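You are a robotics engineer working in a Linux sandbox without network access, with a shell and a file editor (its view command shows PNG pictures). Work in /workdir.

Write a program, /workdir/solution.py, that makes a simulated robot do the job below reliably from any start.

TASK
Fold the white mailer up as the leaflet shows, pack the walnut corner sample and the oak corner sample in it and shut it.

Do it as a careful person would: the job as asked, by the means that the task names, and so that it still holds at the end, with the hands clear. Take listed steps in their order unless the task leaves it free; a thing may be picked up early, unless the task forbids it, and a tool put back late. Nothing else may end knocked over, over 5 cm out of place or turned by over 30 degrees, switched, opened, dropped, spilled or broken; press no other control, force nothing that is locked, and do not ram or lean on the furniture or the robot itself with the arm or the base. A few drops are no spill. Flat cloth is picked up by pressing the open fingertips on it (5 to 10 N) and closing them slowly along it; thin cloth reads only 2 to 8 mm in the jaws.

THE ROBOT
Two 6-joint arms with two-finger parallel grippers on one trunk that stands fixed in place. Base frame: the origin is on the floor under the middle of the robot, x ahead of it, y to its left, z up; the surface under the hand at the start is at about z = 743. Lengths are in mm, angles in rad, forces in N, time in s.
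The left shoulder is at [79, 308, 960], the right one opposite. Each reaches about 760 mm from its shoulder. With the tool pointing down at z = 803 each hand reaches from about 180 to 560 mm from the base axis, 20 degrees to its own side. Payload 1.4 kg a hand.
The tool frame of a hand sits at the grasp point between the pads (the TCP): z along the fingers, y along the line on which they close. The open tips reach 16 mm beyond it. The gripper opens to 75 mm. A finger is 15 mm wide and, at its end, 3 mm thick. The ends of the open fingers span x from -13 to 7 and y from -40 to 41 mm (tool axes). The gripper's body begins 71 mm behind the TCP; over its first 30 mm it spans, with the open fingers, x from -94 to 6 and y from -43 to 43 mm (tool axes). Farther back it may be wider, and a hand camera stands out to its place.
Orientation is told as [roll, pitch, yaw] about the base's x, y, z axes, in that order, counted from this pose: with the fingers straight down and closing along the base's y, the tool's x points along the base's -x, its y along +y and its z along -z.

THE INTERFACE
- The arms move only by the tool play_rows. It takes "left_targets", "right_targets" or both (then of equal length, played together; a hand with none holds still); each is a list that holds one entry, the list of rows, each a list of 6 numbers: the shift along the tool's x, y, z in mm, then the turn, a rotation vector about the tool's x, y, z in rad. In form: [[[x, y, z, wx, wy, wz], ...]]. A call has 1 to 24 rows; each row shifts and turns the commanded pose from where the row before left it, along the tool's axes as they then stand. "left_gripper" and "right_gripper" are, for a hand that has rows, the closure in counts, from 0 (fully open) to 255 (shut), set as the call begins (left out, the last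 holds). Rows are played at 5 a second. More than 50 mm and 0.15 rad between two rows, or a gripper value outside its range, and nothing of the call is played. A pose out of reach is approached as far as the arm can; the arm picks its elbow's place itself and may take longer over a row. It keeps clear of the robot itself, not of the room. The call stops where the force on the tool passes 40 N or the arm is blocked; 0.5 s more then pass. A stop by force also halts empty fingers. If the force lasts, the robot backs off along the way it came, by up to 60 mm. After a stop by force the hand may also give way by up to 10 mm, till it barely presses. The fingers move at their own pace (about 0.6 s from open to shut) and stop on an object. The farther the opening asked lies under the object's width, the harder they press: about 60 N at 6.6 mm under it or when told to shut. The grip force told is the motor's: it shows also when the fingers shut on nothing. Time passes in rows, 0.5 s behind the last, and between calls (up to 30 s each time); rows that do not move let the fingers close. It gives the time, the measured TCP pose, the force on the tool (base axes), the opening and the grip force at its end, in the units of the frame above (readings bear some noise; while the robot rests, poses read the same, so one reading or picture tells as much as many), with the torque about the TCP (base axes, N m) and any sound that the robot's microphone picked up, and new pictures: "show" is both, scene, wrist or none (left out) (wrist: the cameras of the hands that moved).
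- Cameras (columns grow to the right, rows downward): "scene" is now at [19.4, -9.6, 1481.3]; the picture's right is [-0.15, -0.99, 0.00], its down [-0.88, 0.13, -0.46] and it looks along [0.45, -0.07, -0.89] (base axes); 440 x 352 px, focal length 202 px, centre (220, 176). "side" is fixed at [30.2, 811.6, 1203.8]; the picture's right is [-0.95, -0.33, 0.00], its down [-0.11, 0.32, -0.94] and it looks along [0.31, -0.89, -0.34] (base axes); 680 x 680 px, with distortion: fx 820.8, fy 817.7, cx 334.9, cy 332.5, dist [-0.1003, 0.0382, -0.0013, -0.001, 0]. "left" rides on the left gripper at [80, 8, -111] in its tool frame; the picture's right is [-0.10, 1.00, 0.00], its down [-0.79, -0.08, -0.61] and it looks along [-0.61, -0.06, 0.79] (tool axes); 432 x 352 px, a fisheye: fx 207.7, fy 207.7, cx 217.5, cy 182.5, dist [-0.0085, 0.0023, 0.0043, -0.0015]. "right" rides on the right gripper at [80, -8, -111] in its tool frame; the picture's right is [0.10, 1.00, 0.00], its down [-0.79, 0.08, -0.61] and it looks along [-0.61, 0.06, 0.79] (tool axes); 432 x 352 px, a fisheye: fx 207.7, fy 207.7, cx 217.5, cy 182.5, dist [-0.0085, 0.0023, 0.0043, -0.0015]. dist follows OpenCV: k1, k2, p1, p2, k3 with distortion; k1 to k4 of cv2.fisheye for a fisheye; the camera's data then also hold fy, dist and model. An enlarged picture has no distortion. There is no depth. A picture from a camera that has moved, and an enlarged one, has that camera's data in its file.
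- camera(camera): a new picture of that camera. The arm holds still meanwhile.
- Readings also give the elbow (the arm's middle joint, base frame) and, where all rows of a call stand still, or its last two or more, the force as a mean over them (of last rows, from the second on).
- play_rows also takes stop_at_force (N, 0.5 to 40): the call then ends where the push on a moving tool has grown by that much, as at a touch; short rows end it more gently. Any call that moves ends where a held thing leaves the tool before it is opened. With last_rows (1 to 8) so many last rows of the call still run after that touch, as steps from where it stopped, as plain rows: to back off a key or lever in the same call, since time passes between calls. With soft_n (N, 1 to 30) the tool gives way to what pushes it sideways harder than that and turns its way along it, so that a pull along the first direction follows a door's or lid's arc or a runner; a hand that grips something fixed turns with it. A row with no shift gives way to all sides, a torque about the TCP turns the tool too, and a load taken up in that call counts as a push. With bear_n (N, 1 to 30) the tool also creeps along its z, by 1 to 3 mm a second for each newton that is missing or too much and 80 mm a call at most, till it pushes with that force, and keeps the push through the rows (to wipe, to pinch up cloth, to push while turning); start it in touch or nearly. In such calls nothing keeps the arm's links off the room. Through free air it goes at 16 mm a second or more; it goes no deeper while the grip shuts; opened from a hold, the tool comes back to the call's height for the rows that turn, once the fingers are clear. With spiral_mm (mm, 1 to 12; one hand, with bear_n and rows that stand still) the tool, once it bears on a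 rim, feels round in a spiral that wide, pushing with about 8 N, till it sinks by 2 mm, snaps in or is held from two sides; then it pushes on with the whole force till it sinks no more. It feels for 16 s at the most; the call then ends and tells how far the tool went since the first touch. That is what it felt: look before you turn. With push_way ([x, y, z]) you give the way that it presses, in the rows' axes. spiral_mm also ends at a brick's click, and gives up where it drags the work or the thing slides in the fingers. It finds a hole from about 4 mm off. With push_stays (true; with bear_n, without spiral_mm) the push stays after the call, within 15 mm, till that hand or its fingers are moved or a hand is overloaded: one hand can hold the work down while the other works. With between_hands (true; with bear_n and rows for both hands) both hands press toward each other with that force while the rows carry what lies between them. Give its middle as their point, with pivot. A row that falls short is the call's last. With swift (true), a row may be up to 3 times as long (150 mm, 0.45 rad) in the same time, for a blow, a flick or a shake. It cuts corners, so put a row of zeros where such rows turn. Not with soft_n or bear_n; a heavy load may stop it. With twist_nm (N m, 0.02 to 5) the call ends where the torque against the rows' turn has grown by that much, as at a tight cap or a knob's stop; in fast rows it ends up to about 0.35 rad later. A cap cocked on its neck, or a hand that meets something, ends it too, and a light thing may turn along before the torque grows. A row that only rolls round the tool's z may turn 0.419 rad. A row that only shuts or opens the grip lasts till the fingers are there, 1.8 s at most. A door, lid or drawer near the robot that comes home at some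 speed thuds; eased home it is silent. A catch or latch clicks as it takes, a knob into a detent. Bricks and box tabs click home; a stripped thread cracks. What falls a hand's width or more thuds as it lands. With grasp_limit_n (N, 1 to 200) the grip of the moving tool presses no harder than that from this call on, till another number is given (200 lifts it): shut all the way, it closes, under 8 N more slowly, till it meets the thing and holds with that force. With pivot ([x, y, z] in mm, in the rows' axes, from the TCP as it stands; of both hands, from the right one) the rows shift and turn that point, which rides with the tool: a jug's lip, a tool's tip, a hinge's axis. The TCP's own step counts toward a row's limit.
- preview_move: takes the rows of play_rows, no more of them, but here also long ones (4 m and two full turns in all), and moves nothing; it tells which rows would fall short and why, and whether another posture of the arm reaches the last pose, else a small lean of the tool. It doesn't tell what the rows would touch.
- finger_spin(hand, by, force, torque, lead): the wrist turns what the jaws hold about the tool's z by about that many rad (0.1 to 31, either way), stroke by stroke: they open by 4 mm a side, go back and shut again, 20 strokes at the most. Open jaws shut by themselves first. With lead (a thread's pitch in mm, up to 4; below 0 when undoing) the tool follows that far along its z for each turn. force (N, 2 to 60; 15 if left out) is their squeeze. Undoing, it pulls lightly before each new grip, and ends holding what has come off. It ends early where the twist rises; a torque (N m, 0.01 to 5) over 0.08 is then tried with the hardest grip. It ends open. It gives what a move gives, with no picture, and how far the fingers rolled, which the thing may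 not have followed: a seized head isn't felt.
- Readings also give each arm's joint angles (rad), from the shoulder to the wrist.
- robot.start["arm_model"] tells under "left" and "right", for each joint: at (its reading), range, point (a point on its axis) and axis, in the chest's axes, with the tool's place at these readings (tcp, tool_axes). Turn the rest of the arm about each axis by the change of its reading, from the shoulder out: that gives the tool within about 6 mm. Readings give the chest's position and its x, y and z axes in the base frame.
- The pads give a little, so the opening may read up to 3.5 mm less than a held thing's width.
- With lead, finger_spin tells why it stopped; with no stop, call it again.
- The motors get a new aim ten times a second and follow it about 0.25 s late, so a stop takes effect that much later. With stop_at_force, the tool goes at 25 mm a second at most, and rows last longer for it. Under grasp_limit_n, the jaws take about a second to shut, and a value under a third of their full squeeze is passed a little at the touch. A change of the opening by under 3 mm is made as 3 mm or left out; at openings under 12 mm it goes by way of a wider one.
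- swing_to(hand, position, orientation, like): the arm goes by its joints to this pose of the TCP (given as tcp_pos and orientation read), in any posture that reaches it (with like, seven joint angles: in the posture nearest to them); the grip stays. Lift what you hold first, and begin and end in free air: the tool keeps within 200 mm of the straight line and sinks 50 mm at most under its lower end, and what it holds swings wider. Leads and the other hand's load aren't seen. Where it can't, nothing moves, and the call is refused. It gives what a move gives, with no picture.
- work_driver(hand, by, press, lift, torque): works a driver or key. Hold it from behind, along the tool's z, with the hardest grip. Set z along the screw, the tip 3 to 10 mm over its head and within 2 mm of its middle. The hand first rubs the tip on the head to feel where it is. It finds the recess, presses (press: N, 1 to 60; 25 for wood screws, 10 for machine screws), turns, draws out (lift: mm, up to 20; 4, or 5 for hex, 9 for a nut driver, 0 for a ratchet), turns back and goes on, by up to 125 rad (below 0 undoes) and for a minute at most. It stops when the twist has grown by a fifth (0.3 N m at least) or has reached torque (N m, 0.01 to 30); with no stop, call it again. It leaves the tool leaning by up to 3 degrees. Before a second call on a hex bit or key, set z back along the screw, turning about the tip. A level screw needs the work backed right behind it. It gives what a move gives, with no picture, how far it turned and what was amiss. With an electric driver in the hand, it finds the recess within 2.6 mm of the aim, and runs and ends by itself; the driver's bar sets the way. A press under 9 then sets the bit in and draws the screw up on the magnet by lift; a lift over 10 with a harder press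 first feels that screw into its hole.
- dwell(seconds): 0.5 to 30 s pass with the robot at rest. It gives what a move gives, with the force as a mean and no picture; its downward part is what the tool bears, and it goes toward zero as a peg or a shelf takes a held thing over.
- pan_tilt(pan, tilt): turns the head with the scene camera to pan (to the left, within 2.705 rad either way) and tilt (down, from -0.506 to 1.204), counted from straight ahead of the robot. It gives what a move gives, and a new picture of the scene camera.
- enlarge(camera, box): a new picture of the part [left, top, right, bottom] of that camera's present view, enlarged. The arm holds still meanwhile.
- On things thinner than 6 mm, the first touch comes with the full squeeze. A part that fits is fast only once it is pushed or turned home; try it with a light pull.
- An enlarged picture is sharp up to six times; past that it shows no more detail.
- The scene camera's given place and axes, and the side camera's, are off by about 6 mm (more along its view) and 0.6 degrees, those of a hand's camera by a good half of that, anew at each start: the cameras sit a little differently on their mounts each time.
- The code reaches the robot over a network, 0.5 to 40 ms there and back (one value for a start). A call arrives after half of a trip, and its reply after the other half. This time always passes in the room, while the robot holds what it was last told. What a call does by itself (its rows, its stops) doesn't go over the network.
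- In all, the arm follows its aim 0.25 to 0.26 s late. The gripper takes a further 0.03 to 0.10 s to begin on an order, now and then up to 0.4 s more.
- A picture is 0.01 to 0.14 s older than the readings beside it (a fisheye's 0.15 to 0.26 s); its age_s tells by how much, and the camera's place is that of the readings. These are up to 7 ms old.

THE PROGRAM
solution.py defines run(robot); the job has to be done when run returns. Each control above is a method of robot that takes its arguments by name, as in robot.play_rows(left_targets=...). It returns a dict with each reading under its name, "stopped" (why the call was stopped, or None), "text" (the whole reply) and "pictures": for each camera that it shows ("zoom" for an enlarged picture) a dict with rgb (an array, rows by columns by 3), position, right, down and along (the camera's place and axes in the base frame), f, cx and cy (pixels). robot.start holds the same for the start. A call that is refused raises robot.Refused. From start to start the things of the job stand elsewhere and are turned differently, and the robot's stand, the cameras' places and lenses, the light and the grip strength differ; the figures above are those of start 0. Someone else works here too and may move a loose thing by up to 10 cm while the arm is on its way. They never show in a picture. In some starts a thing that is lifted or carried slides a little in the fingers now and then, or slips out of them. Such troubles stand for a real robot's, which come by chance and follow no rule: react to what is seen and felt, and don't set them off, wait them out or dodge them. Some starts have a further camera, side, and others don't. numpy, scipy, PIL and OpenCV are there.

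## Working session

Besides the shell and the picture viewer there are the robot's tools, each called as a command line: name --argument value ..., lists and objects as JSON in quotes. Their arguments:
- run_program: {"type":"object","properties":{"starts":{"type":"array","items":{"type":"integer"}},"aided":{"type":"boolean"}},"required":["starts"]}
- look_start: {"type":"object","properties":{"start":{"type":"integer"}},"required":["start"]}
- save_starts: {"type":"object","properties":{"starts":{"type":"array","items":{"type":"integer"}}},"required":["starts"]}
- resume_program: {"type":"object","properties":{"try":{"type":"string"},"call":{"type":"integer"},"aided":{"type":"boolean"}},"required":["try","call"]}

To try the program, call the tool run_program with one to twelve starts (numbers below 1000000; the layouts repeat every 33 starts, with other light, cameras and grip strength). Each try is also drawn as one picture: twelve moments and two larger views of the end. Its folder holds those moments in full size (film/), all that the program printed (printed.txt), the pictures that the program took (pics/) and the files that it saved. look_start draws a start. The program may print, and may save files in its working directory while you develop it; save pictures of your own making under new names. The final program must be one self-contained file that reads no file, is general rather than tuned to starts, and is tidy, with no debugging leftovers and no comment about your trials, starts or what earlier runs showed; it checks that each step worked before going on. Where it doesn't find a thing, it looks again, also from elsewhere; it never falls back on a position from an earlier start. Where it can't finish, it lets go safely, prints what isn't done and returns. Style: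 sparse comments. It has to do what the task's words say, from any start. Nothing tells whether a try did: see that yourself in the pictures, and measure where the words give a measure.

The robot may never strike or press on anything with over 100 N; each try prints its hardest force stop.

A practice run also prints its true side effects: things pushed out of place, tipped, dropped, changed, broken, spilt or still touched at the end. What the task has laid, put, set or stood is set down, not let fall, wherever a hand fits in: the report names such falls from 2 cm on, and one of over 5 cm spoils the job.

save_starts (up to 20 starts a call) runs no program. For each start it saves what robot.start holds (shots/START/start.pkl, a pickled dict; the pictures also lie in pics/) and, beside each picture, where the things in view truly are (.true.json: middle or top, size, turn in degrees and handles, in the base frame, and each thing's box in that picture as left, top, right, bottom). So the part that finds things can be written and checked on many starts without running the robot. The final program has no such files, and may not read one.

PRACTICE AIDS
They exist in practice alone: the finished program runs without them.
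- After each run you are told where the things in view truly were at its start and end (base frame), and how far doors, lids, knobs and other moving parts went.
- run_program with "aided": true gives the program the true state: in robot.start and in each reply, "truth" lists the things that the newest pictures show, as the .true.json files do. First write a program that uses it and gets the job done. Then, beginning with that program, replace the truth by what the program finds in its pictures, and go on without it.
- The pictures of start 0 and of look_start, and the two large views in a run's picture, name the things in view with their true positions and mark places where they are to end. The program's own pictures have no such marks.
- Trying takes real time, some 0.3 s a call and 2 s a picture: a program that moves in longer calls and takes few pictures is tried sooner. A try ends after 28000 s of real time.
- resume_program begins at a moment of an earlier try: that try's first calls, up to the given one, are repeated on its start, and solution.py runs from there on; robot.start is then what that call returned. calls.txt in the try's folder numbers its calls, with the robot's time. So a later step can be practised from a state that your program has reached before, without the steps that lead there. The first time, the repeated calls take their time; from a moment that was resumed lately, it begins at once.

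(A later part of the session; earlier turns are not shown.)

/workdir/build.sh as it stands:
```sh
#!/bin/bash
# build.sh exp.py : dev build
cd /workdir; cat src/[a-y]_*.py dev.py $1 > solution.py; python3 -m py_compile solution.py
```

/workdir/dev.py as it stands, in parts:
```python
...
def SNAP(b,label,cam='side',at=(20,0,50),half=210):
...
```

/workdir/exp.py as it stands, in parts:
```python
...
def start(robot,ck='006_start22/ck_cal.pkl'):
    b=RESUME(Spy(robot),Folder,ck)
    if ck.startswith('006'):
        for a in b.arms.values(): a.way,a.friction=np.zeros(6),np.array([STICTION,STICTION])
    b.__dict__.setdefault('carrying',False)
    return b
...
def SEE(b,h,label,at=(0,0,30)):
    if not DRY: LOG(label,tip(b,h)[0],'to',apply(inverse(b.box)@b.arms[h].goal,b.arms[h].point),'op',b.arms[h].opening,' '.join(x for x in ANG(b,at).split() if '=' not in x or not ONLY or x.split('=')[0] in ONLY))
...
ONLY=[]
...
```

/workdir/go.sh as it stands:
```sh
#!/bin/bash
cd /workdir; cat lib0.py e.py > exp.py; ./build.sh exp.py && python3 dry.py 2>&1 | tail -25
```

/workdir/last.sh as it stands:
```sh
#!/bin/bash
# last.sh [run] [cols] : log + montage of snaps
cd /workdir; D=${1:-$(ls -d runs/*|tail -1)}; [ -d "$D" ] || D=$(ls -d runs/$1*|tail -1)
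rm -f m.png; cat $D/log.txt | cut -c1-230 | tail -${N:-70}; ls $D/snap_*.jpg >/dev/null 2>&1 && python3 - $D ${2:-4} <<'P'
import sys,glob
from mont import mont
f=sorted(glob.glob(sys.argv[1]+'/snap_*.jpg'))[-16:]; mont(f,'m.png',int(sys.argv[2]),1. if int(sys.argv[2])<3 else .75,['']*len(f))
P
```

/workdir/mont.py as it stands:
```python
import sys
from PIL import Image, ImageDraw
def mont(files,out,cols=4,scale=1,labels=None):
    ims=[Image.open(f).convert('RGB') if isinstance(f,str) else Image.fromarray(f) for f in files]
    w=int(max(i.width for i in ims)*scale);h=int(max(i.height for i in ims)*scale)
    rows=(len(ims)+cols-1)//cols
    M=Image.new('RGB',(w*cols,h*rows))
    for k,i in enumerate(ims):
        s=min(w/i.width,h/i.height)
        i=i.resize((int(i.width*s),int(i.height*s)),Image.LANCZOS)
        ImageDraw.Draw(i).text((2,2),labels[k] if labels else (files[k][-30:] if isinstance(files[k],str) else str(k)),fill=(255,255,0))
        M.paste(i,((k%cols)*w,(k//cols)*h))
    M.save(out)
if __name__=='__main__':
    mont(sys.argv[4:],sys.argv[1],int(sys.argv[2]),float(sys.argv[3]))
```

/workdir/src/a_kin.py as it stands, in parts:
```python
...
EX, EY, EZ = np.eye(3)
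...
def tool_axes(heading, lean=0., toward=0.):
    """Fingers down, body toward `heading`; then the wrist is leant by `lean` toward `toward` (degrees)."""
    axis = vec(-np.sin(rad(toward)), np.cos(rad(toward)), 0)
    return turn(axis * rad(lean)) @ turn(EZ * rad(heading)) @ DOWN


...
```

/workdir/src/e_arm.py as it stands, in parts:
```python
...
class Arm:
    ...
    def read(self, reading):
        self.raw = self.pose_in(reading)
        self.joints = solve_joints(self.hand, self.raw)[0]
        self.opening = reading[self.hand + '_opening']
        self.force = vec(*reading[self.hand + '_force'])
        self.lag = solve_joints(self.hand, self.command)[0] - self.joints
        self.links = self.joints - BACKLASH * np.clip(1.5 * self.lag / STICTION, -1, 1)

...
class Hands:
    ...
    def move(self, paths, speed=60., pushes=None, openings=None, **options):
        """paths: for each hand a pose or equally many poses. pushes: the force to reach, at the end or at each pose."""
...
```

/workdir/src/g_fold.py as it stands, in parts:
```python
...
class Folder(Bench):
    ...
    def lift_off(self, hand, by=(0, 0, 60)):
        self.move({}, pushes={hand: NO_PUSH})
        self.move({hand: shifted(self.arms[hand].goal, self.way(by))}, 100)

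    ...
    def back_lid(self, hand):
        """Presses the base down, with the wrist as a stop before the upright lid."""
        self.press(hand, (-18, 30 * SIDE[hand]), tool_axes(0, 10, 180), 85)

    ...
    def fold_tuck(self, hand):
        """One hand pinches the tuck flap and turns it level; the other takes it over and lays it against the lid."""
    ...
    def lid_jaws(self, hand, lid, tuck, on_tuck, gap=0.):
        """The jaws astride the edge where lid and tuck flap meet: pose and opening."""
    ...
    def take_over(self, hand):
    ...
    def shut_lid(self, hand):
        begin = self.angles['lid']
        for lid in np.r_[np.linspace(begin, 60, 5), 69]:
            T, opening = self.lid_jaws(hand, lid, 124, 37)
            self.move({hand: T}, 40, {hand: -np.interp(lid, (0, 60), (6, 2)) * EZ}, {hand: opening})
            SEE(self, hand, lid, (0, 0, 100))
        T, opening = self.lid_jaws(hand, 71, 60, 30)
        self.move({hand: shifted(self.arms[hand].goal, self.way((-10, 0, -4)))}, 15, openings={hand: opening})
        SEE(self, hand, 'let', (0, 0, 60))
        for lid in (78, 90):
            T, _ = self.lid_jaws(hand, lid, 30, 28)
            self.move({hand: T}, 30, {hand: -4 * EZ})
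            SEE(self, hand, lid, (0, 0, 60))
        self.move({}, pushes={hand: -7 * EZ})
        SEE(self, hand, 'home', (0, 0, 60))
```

View /workdir/m.png

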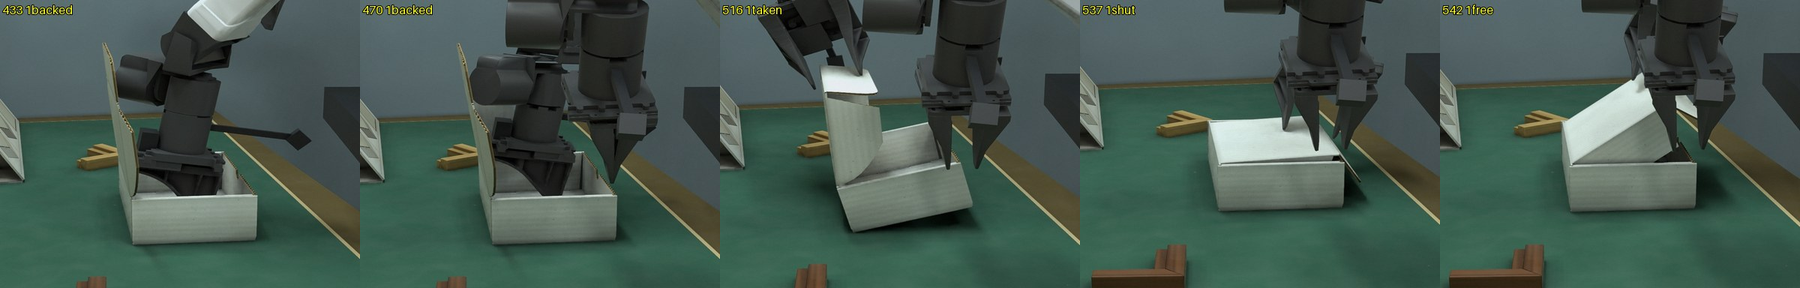

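```bash
cd /workdir && python3 - <<'E'
p='src/g_fold.py'; s=open(p).read()
a=s.index("        T, opening = self.lid_jaws(hand, 71, 60, 30)")
s=s[:a]+'''        for lid, tuck, along in ((74, 116, 30), (77, 100, 24), (80, 75, 20), (84, 40, 18), (90, 10, 16)):
            T, opening = self.lid_jaws(hand, lid, tuck, along)
            self.move({hand: T}, 30, {hand: -3 * EZ}, {hand: opening})
            SEE(self, hand, lid, (0, 0, 60))
        self.move({}, pushes={hand: -7 * EZ})
        SEE(self, hand, 'home', (0, 0, 60))


'''
open(p,'w').write(s)
E
cat > e.py <<'E'
def run(robot):
    b=start(robot,'094_start22/ck_516.pkl'); ONLY.extend('lid tuck Rwing Lwing'.split())
    b.shut_lid(R); SNAP(b,'1shut','side',(0,0,60))
    b.lift_off(R,(0,0,70)); b.look(); SNAP(b,'1free','side',(0,0,60))
    b.robot.dwell(seconds=20); b.look()
E
./go.sh
```

```text
dry ok
```

resume_program --try "094_start22" --call 516 --aided true

```text
start 22: the program ran to its end; ended at 738 s after 33 calls; force stops 0; side effects: none; picture: runs/095_start22/film.png
truly, at the start (base frame, mm): white mailer middle [394.0, 32.0, 758.0], turned -81.0 degrees; walnut corner sample middle [514.0, 326.0, 766.0], turned -88.0 degrees; white mailer inside top [398.0, 32.0, 759.0], turned -81.0 degrees; oak corner sample middle [520.0, -260.0, 766.0], turned -50.0 degrees; white mailer left front ear middle [277.0, 150.0, 758.0], turned to -0.0 degrees (shut 90.0, open 0.0); white mailer left outer wall middle [372.0, 170.0, 758.0], turned to 0.0 degrees (shut 90.0, open 0.0); white mailer left wall top middle [366.0, 204.0, 758.0], turned to -0.0 degrees (shut 90.0, open 0.0); white mailer left inner wall middle [361.0, 238.0, 758.0], turned to -0.0 degrees (shut 90.0, open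 0.0); white mailer front wall middle [297.0, 16.0, 758.0], turned to 0.0 degrees (shut 90.0, open 0.0); white mailer left back ear middle [468.0, 180.0, 758.0], turned to 0.0 degrees (shut 90.0, open 0.0); white mailer back wall middle [491.0, 47.0, 758.0], turned to 0.0 degrees (shut 90.0, open 0.0); white mailer right front ear middle [320.0, -117.0, 758.0], turned to -0.0 degrees (shut 90.0, open 0.0); white mailer left lid wing middle [568.0, 182.0, 758.0], turned to 0.0 degrees (shut 90.0, open 0.0); white mailer right outer wall middle [416.0, -106.0, 758.0], turned to 0.0 degrees (shut 90.0, open 0.0); white mailer lid middle [586.0, 63.0, 758.0], turned to -0.0 degrees (shut 90.0, open 0.0); packing work board middle [523.0, -49.0, 752.0], turned -81.0 degrees
truly, at the end (base frame, mm): white mailer middle [403.0, 32.0, 758.0], turned -86.0 degrees; walnut corner sample middle [514.0, 326.0, 766.0], turned -88.0 degrees; white mailer inside top [407.0, 33.0, 759.0], turned -86.0 degrees; oak corner sample middle [522.0, -250.0, 766.0], turned -53.0 degrees; white mailer lid middle [403.0, 32.0, 819.0], turned to 90.8 degrees (shut 90.0, open 0.0); white mailer front wall middle [336.0, 27.0, 789.0], turned to 89.2 degrees (shut 90.0, open 0.0); white mailer tuck flap middle [339.0, 27.0, 788.0], turned to 88.8 degrees (shut 90.0, open 0.0); white mailer right wall top middle [411.0, -73.0, 821.0], turned to 83.8 degrees (shut 90.0, open 0.0); white mailer right lid wing middle [410.0, -64.0, 795.0], turned to 90.4 degrees (shut 90.0, open 0.0); white mailer right front ear middle [374.0, -75.0, 789.0], turned to 89.6 degrees (shut 90.0, open 0.0); white mailer right inner wall middle [411.0, -69.0, 791.0], turned to 95.5 degrees (shut 90.0, open 0.0); white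 mailer left wall top middle [395.0, 137.0, 821.0], turned to 92.8 degrees (shut 90.0, open 0.0); white mailer right outer wall middle [412.0, -76.0, 790.0], turned to 89.6 degrees (shut 90.0, open 0.0); white mailer left outer wall middle [395.0, 141.0, 790.0], turned to 89.6 degrees (shut 90.0, open 0.0); white mailer back wall middle [469.0, 37.0, 790.0], turned to 91.2 degrees (shut 90.0, open 0.0); white mailer left lid wing middle [395.0, 129.0, 795.0], turned to 89.1 degrees (shut 90.0, open 0.0)
truly, parts that move: white mailer left front ear turns from 90 (shut) to 0 (open) degrees: -0 at the start, -0 to -0 on the way, -0 at the end; white mailer left outer wall turns from 90 (shut) to 0 (open) degrees: 0 at the start, 0 to 89.6 on the way, 89.6 at the end; white mailer left wall top turns from 90 (shut) to 0 (open) degrees: -0 at the start, -0 to 92.9 on the way, 92.8 at the end; white mailer left inner wall turns from 90 (shut) to 0 (open) degrees: -0 at the start, -0 to 86.5 on the way, 86.5 at the end; white mailer front wall turns from 90 (shut) to 0 (open) degrees: 0 at the start, 0 to 89.5 on the way, 89.2 at the end; white mailer left back ear turns from 90 (shut) to 0 (open) degrees: 0 at the start, 0 to 0 on the way, 0 at the end; white mailer back wall turns from 90 (shut) to 0 (open) degrees: 0 at the start, 0 to 91.2 on the way, 91.2 at the end; white mailer right front ear turns from 90 (shut) to 0 (open) degrees: -0 at the start, -0 to 89.6 on the way, 89.6 at the end
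```

```bash
cd /workdir && N=50 ./last.sh "" 5
```

```text
[518] -12.29 [ 67.2 -22.1 165.7] to [ 78.6 -20.  172.3] op 33.1 (399,30,5) t10 Lwing=89 lid=9 Rwing=90 tuck=130
[520] 5.78 [ 25.4 -22.  152.4] to [ 44.2 -20.  169.5] op 33.4 (398,30,5) t0 Lwing=88 lid=14 Rwing=90 tuck=134
[522] 23.86 [  7.3 -23.1 148.3] to [ 13.1 -20.  155. ] op 33.4 (398,29,5) t2 Lwing=88 lid=22 Rwing=90 tuck=134
[524] 41.93 [-10.7 -23.  131.7] to [-11.3 -20.  131.9] op 34.6 (397,29,5) t0 Lwing=88 lid=35 Rwing=90 tuck=131
[526] 60.0 [-32.6 -22.3  98.8] to [-27.  -20.  102.9] op 36.9 (397,29,5) t0 Lwing=88 lid=58 Rwing=90 tuck=126
[528] 69.0 [-39.9 -23.   76.3] to [-32.1 -20.   87.5] op 36.9 (397,29,5) t0 Lwing=89 lid=72 Rwing=90 tuck=123
[530] 74 [-35.1 -19.8  85. ] to [-36.9 -20.   81.7] op 36.5 (402,32,5) t0 Lwing=89 lid=68 Rwing=90 tuck=121
[532] 77 [-40.1 -19.   76.4] to [-41.7 -20.   79.2] op 42.2 (404,33,5) t0 Lwing=89 lid=74 Rwing=90 tuck=104
[534] 80 [-42.  -18.5  75.4] to [-46.5 -20.   76.7] op 47.1 (404,33,5) t0 Lwing=89 lid=76 Rwing=90 tuck=100
[536] 84 [-43.5 -18.7  73.6] to [-50.7 -20.   73.5] op 52.4 (404,33,4) t0 Lwing=89 lid=79 Rwing=90 tuck=99
[538] 90 [-44.8 -18.7  64.6] to [-51.7 -20.   65.6] op 52.4 (404,33,4) t0 Lwing=89 lid=86 Rwing=90 tuck=94
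[540] home [-47.5 -20.1  57.8] to [-51.7 -20.   65.6] op 52.4 (403,32,4) t0 Lwing=89 lid=91 Rwing=90 tuck=89
[541] SNAP 1shut
[545] look  (403,32,4) t0 back=91 front=89 Lwing=89 Louter=90 Ltop=93 lid=91 Rfe=90 Rinner=96 Rwing=90 Router=90 Rtop=84 tuck=89
[546] SNAP 1free
[549] look  (403,32,4) t0 back=91 front=89 Lwing=89 Louter=90 Ltop=93 lid=91 Rfe=90 Rinner=96 Rwing=90 Router=90 Rtop=84 tuck=89
```

```bash
cd /workdir
ls runs/081_start22 | head -20; ls; cat dry.py; cat build.sh last.sh; cat src/d_see.py src/b_cam.py
```

```text
calls.txt
ck_418.pkl
ck_419.pkl
ck_420.pkl
film
film.png
log.txt
pics
printed.txt
snap_0419.jpg
snap_0420.jpg
solution.py
__pycache__
build.sh
cal.pkl
dev.py
dry.py
e.py
exp.py
exp1.py
go.sh
last.sh
lay.py
lib0.py
lib_old.py
m.png
m2.png
mont.py
off.py
pics
q.py
runs
shots
solution.py
src
start0
t.py
t0.py
t1.py
t2.py
t3.py
t4.py
t5.py
t6.py
t7.py
t8.py
t9.py
# dry run of solution.py: ideal arms, prints tight spots
import sys,traceback
src=open('/workdir/solution.py').read().replace("open('log.txt','w')","open('/dev/null','w')")
exec(compile(src,'/workdir/solution.py','exec'))
DRY=True
class _R: start={'pictures':{}}; Refused=Exception; dwell=lambda *a,**k:{}
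LOG=lambda *a:print(*a) if a[0]=='CROWDED' else None
SNAP=TRACK=CHECK=lambda *a,**k:None
TRUE=ANG=lambda *a,**k:''
def _send(s,poses,openings=None,**k):
    for h,P in poses.items():
        a=s.arms[h]; B=a.balls(a.pose_at(solve_joints(h,P[-1])[0])); d=(slab_distance(B[:,:3])-B[:,3]).min()
        if d<22: print('CMD slab %.0f'%d,h,[f'{f.name}:{f.lineno}' for f in traceback.extract_stack()[1:-3]])
    for h,P in poses.items(): a=s.arms[h]; a.command=P[-1]; a.joints=a.links=a.aim.copy()
    for h,o in (openings or {}).items(): s.arms[h].opening=o
    return {'left_grasp_force':0,'right_grasp_force':0,'text':'','stopped':None}
Hands.send=_send; Hands.settle=lambda *a,**k:None
_room=Hands.room; _seen=[]
def room(s,h,T,opening=None):
    r=_room(s,h,T,opening)
    if sys._getframe(2).f_code.co_name!='move' and sys._getframe(1).f_code.co_name!='move': return r
    _seen.append((h,r,T)); return 100
Hands.room=room
_move=Hands.move
def mv(s,*a,**k):
    _seen.clear(); g0={h:s.arms[h].goal for h in SIDE}; out=_move(s,*a,**k)
    P={h:[T for g,_,T in _seen if g==h] for h in SIDE}; n=max(map(len,P.values()))
    g=min(gap(*[s.arms[h].balls(P[h][i] if P[h] else g0[h]) for h in SIDE]) for i in range(n))
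    h,r,T=min(_seen,key=lambda x:x[1])
    if r<4 or g<30 or (slab_distance(s.arms[h].balls(T)[:,:3])-s.arms[h].balls(T)[:,3]).min()<22:
        B=s.arms[h].balls(T); j,m=s.arms[h].joints_for(T)
        print('TIGHT',[f'{f.name}:{f.lineno}' for f in traceback.extract_stack()[1:-1]],h,'joint %.0f slab %.0f board %.0f gap %.0f'%(200*m,(slab_distance(B[:,:3])-B[:,3]).min(),(B[:,2]-B[:,3]).min()-s.table,g),deg(j).round(),apply(inverse(s.box)@T,TIP).round())
    return out
Hands.move=mv
run(_R()); print('dry ok')
#!/bin/bash
# build.sh exp.py : dev build
cd /workdir; cat src/[a-y]_*.py dev.py $1 > solution.py; python3 -m py_compile solution.py
#!/bin/bash
# last.sh [run] [cols] : log + montage of snaps
cd /workdir; D=${1:-$(ls -d runs/*|tail -1)}; [ -d "$D" ] || D=$(ls -d runs/$1*|tail -1)
rm -f m.png; cat $D/log.txt | cut -c1-230 | tail -${N:-70}; ls $D/snap_*.jpg >/dev/null 2>&1 && python3 - $D ${2:-4} <<'P'
import sys,glob
from mont import mont
f=sorted(glob.glob(sys.argv[1]+'/snap_*.jpg'))[-16:]; mont(f,'m.png',int(sys.argv[2]),1. if int(sys.argv[2])<3 else .75,['']*len(f))
P
def greenness(rgb):
    rgb = rgb.astype(np.float32)
    return (rgb[..., 1] - rgb[..., 0]) / (rgb[..., 1] + rgb[..., 0] + 10)


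def in_picture(pic, uv, margin=3):
    h, w = pic['rgb'].shape[:2]
    ok = (uv[..., 0] > margin) & (uv[..., 0] < w - 1 - margin) & (uv[..., 1] > margin) & (uv[..., 1] < h - 1 - margin)
    if pic.get('model') == 'fisheye':
        ok &= np.hypot(uv[..., 0] - w / 2, uv[..., 1] - h / 2) < 0.5 * w - margin
    return ok


def top_view(pic, camera, z, xs, ys):
    """The picture laid onto the level plane at z; rows follow xs and columns ys."""
    X, Y = np.meshgrid(xs, ys, indexing='ij')
    uv = to_pixels(pic, apply(inverse(camera), np.stack([X, Y, np.full(X.shape, z)], -1)))
    return sample(pic['rgb'], uv) * in_picture(pic, uv, 0)[..., None].astype(np.uint8)


def match_blank(pic, camera, z):
    """Rough pose of the flat blank, and the share of it and of its surround that fits."""
    step, reach, middle = 5., 62, vec(70, 0, 0)
    xs, ys = np.arange(-100, 1050, step), np.arange(-800, 800, step)
    view = top_view(pic, camera, z, xs, ys)
    green = greenness(view) > 0.16
    if green.sum() < 500:
        return None, 0.
    level = np.median(view[green][:, 1])
    white = ~green & (view.min(-1) > 0.95 * level)
    signed = white.astype(np.float32) - green
    best = (-1, None)
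    for heading in range(0, 360, 3):
        shape = np.zeros((2 * reach + 1,) * 2, np.uint8)
        R = turn(EZ * rad(heading))
        for panel in PANELS.values():
            cv2.fillPoly(shape, [np.round(((panel[3] - middle) @ R.T)[:, 1::-1] / step + reach).astype(np.int32)], 1)
        template = 2. * shape - cv2.dilate(shape, np.ones((9, 9), np.uint8))
        score = cv2.matchTemplate(signed, template.astype(np.float32), cv2.TM_CCORR) / np.abs(template).sum()
        i, k = np.unravel_index(score.argmax(), score.shape)
        if score[i, k] > best[0]:
            best = (score[i, k], frame(R, vec(xs[i + reach], ys[k + reach], z) - R @ middle))
    return best[1], best[0]


def peak(scores, offsets):
    """Sub-step place and height of each row's maximum."""
    rows = np.arange(len(scores))
    k = np.clip(scores.argmax(1), 1, scores.shape[1] - 2)
    a, b, c = scores[rows, k - 1], scores[rows, k], scores[rows, k + 1]
    fine = np.clip((c - a) / np.maximum(2 * (2 * b - a - c), 1e-6), -1, 1)
    return offsets[k] + fine * (offsets[1] - offsets[0]), b


def image_normals(pic, view, points, normals, tangents):
    uv = to_pixels(pic, apply(view, points))
    along = to_pixels(pic, apply(view, points + tangents)) - uv
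    n = np.c_[-along[:, 1], along[:, 0]] / (np.linalg.norm(along, axis=1, keepdims=True) + 1e-9)
    return uv, n * np.sign(np.sum(n * (to_pixels(pic, apply(view, points + normals)) - uv), 1))[:, None]


def rim_matches(pic, view, reach):
    """Where the flat blank's rim shows as a step from white to green; view takes it into the camera's axes."""
    red = cv2.GaussianBlur(pic['rgb'][..., 0].astype(np.float32), (0, 0), 0.6)
    green = cv2.GaussianBlur(greenness(pic['rgb']), (0, 0), 0.8)
    uv, n = image_normals(pic, view, RIM, RIM_NORMAL, np.cross(EZ, RIM_NORMAL))
    offsets = np.arange(-reach, reach + 0.1, 0.5)
    n1 = n[:, None]
    q = uv[:, None] + offsets[None, :, None] * n1
    bright = sample(red, q - n1)
    step = (bright - sample(red, q + n1)) * in_picture(pic, q)
    step *= (sample(green, q + 4 * n1) > 0.13) & (np.abs(sample(green, q - 4 * n1)) < 0.1)
    at, height = peak(step, offsets)
    ok = (height > max(12, 0.4 * np.percentile(height, 85))) & (apply(view, RIM)[:, 2] > 20)
    return RIM[ok], (uv + at[:, None] * n)[ok], n[ok]


def nudge(T, x):
    return T @ frame(turn(x[3:] / 1000), x[:3])


def fit_rim(pics, view, reaches):
    """Refines the blank's pose in the axes of one camera; also gives the number of rim points that fit."""
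    good = 0
    for reach in reaches:
        found = [(pic, *rim_matches(pic, view, reach)) for pic in pics]

        def misses(x):
            V = inverse(nudge(inverse(view), x))
            return np.concatenate([np.sum((to_pixels(pic, apply(V, P)) - uv) * n, 1) for pic, P, uv, n in found])
        if sum(len(f[1]) for f in found) < 30:
            return view, 0
        x = least_squares(lambda x: np.r_[misses(x), x[:3] / 40, x[3:] / 200], np.zeros(6),
                          loss='cauchy', f_scale=reach / 5, max_nfev=20).x
        good = int((np.abs(misses(x)) < 0.8).sum())
        view = inverse(nudge(inverse(view), x))
    return view, good


def camera_frame(pic):
    R = np.array([pic['right'], pic['down'], pic['along']], float).T
    u, _, vt = np.linalg.svd(R)
    return frame(u @ vt, pic['position'])


def to_pixels(pic, P):
    """Points in the camera's axes to array coordinates (column, row)."""
    P = np.asarray(P, float)
    if pic.get('model') == 'fisheye':
        r = np.maximum(np.hypot(P[..., 0], P[..., 1]), 1e-9)
        t = np.minimum(np.arctan2(r, P[..., 2]), 1.6)
        k = pic['dist']
        scale = t * (1 + k[0] * t ** 2 + k[1] * t ** 4 + k[2] * t ** 6 + k[3] * t ** 8) / r
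    else:
        scale = 1 / np.maximum(P[..., 2], 1.)
    f = vec(pic['f'], pic.get('fy') or pic['f'])
    return P[..., :2] * scale[..., None] * f + vec(pic['cx'], pic['cy']) - 0.5


def to_rays(pic, uv):
    f = vec(pic['f'], pic.get('fy') or pic['f'])
    xy = (np.asarray(uv, float) + 0.5 - vec(pic['cx'], pic['cy'])) / f
    r = np.maximum(np.linalg.norm(xy, axis=-1, keepdims=True), 1e-9)
    t = np.arctan(r)
    if pic.get('model') == 'fisheye':
        k, t = pic['dist'], r
        for _ in range(5):
            t = r / (1 + k[0] * t ** 2 + k[1] * t ** 4 + k[2] * t ** 6 + k[3] * t ** 8)
    return np.concatenate([xy / r * np.sin(t), np.cos(t)], -1)


def sample(image, uv):
    uv = np.asarray(uv, np.float32)
    flat = uv.reshape(-1, 2)
    padded = np.zeros((-(-len(flat) // 1024) * 1024 or 1024, 2), np.float32)
    padded[:len(flat)] = flat
    out = cv2.remap(image, padded.reshape(-1, 1024, 2), None, cv2.INTER_LINEAR, borderMode=cv2.BORDER_REPLICATE)
    return out.reshape((-1,) + image.shape[2:])[:len(flat)].reshape(uv.shape[:-1] + image.shape[2:])
```

```bash
cd /workdir && for r in 054 055 056 057 058 063 078 079 080 081; do echo "== $r"; awk '/^def run/{f=1} f' runs/${r}_start22/solution.py | sed -E "s/;? ?(SNAP|CHECK|ZOOM|RECT)\([^;]*\)//g" | cut -c1-260; done
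```

```text
== 054
def run(robot):
    b=start(robot); b.look()
    D=lambda **k: DRY and b.angles.update({a.replace('_',' '):v for a,v in k.items()})
    for h in (R,L):
        LOG(b.pry_side(h)); b.look()
        if h==R: b.rest(R)
    for i in range(4):
        LOG(b.pry_front()); b.look(); D(front=10)
        if b.angles['front']>7: break
    b.move({L:shifted(b.arms[L].goal,b.way((0,40,20)))},100)
    b.press(R,(30,-50),tool_axes(100,45,-100),110,22); b.look(); b.fold_front(); b.look()
== 055
def run(robot):
    b=start(robot,'054_start22/ck_99.pkl'); b.look()
    D=lambda **k: DRY and b.angles.update({a.replace('_',' '):v for a,v in k.items()})
    b.fold_front(); b.look(); D(front=80)
    b.lift_off(R)
    for i in range(3):
        if b.slip_under_lid() or DRY: break
    else: return
    b.look()
    b.press(R,(-38,-85),tool_axes(0,62,-90),110,24)
    b.fold_back(0); b.look(); D(back=78); b.lift_off(R,(0,-20,60))
== 056
def run(robot):
    b=start(robot,'055_start22/ck_142.pkl')
    D=lambda **k: DRY and b.angles.update({a.replace('_',' '):v for a,v in k.items()})
    b.fold_back(); b.look(); D(back=78); b.lift_off(R)
    b.hold_base(R); b.look()
    for w in ('back','front'): b.fold_ear(L,w)
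    b.look(); D(left_back_ear=75,left_front_ear=75); b.stand_by(R); b.hold_base(L)
    for w in ('back','front'): b.fold_ear(R,w)
    b.look(); D(right_back_ear=75,right_front_ear=75)
    b.stand_by(L); b.hold_base(R); b.look(); b.raise_side(L)
== 057
def run(robot):
    b=start(robot,'056_start22/ck_233.pkl')
    b.move({L:[b.behind_side(L,t) for t in (70,50,35)]},60,{L:NO_PUSH})
    b.lift_off(R,(0,0,110)); b.look(); b.clamp_ears(R); b.look()
    b.raise_side(L,35); b.roll_side(L)
== 058
def run(robot):
    b=start(robot,'057_start22/ck_238.pkl')
    b.clamp_ears(R); b.look()
    b.raise_side(L,35)
== 063
def run(robot):
    global ROLL
    b=start(robot,'058_start22/ck_261.pkl'); ONLY.extend('front back Louter Ltop Linner'.split())
    ROLL=ROLL[:8]
    b.roll_side(L); S=lambda t:SEE(b,L,t,(0,100,50))
    b.move({L:b.side_pose(L,97,13,-8)},20,{L:b.way((0,2,0))},{L:34}); S('lean')
    b.move({L:b.side_pose(L,105,14,-6)},20,{L:b.way((0,4,0))},{L:15},grasp_limit_n=16); S('close')
    b.move({L:b.side_pose(L,105,14,0)},20,{L:b.way((0,2,0))},{L:0}); S('shut')
    b.grip({L:0}); S('shut')
    for op in (14,30): b.grip({L:op}); S('open')
   
== 078
def run(robot):
    b=start(robot,'063_start22/ck_281.pkl')
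    LOG(b.squeeze_side(L), b.seat_tabs(L))
    b.grip({R:45}); b.move({},pushes={R:-5*EZ}); b.grip({R:60}); b.lift_off(R,(-10,-40,50)); b.lift_off(L,(0,0,30)); b.look()
    b.press(L,(-15,55),across(EY,12,20,-1),100,24)
    ONLY.extend('front back Router Rtop Rinner Rfe Rbe'.split())
    b.arms[R].point=TIP; b.reach(R,b.side_pose(R,255,5,62),90,0,2); b.look()
    b.raise_side(R,0)
    b.roll_side(R)
    LOG(b.squeeze_side(R))
    LOG(b.seat_tabs(R))
    b.lift_off(R); b.lift_off(L,(0,0,90)); b.rest(); b.look()
== 079
def run(robot):
    b=start(robot,'063_start22/ck_281.pkl'); S=lambda t:SIDES(b,L,t); out=b.way(EY)
    b.move({L: b.side_pose(L, 97, 13, -8)}, 20, {L: 2 * out}, {L: 34})
    b.move({L: b.side_pose(L, 103, 14, -4)}, 20, {L: 3 * out}, {L: 0}, grasp_limit_n=200); S('sq')
    for lean in (-8,-14):
        b.move({L: b.side_pose(L, 105, 50, lean, vec(-13,0,-18))}, 20, {L: -12*EZ}); S(lean)
    b.move({L: b.side_pose(L, 105, 50, -8, vec(-13,0,-18))}, 20, {L: NO_PUSH}); S('nopush')
    b.grip({L:30}); S('open')
    P=vec(-4,0,5)
    b.move({L: b.side_pose(L, 105, 51, -8,P)}, 40); b.settle(L); S('up')
    r=b.grip({L:6}); S(r['left_grasp_force'])
    for lean,op in ((2,6),(-8,6),(-15,9),(-22,12),(-28,12)):
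        r=b.move({L: b.side_pose(L, 105, 51, lean,P)}, 20, {L: -10*EZ},{L:op}); S((lean,r['left_grasp_force']))
    b.move({},pushes={L:NO_PUSH}); b.grip({L:35}); S('open'); 
== 080
def run(robot):
    b=start(robot,'063_start22/ck_281.pkl'); ONLY.extend('front back Router Rtop Rinner Rfe Rbe'.split())
    b.angles.update({'left outer':90,'left top':90,'left inner':90})
    LOG(b.squeeze_side(L), b.click_side(L))
    b.move({},pushes={R:-5*EZ}); b.lift_off(R,(0,0,40)); b.look()
    b.lift_off(L,(0,0,15)); b.press(L,(-10,101,65),tool_axes(90,35,90),80,20)
    b.spread_ears(R); b.lift_off(R); b.lift_off(L,(0,0,20)); b.look()
    b.press(L,(-5,55),across(EY,14,8,-1),95,24)
    b.arms[R].point=TIP; b.reach(R,b.side_pose(R,255,5,62),90,0,2); b.look()
    b.raise_side(R,0); b.look()
    b.roll_side(R)
    b.angles.update({'right outer':90,'right top':90,'right inner':90})
    LOG(b.squeeze_side(R)); b.stand_by(L)
    LOG(b.click_side(R))
    b.lift_off(R); b.rest(); b.look()
== 081
def run(robot):
    b=start(robot,'080_start22/ck_389.pkl')
    b.angles.update({'right outer':90,'right top':90,'right inner':90})
    LOG(b.squeeze_side(R)); b.stand_by(L)
    LOG(b.click_side(R))
    b.lift_off(R); b.rest(); b.look()
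```

```bash
cd /workdir && python3 - <<'E'
from PIL import Image
ims=[Image.open(f'shots/{k}/pics/'+[f for f in __import__('os').listdir(f'shots/{k}/pics') if f.endswith('scene.png')][0]) for k in (14,21,23,3,8,12,17,27)]
W=Image.new('RGB',(440*4,352*2))
for i,m in enumerate(ims): W.paste(m,(440*(i%4),352*(i//4)))
W.save('m.png')
E
python3 lay.py | head -40
```

```text
{'shirt chart', 'shirt mount', 'mailer leaflet', 'walnut corner sample', 'oak corner sample', 'packing work board'}
{}
```

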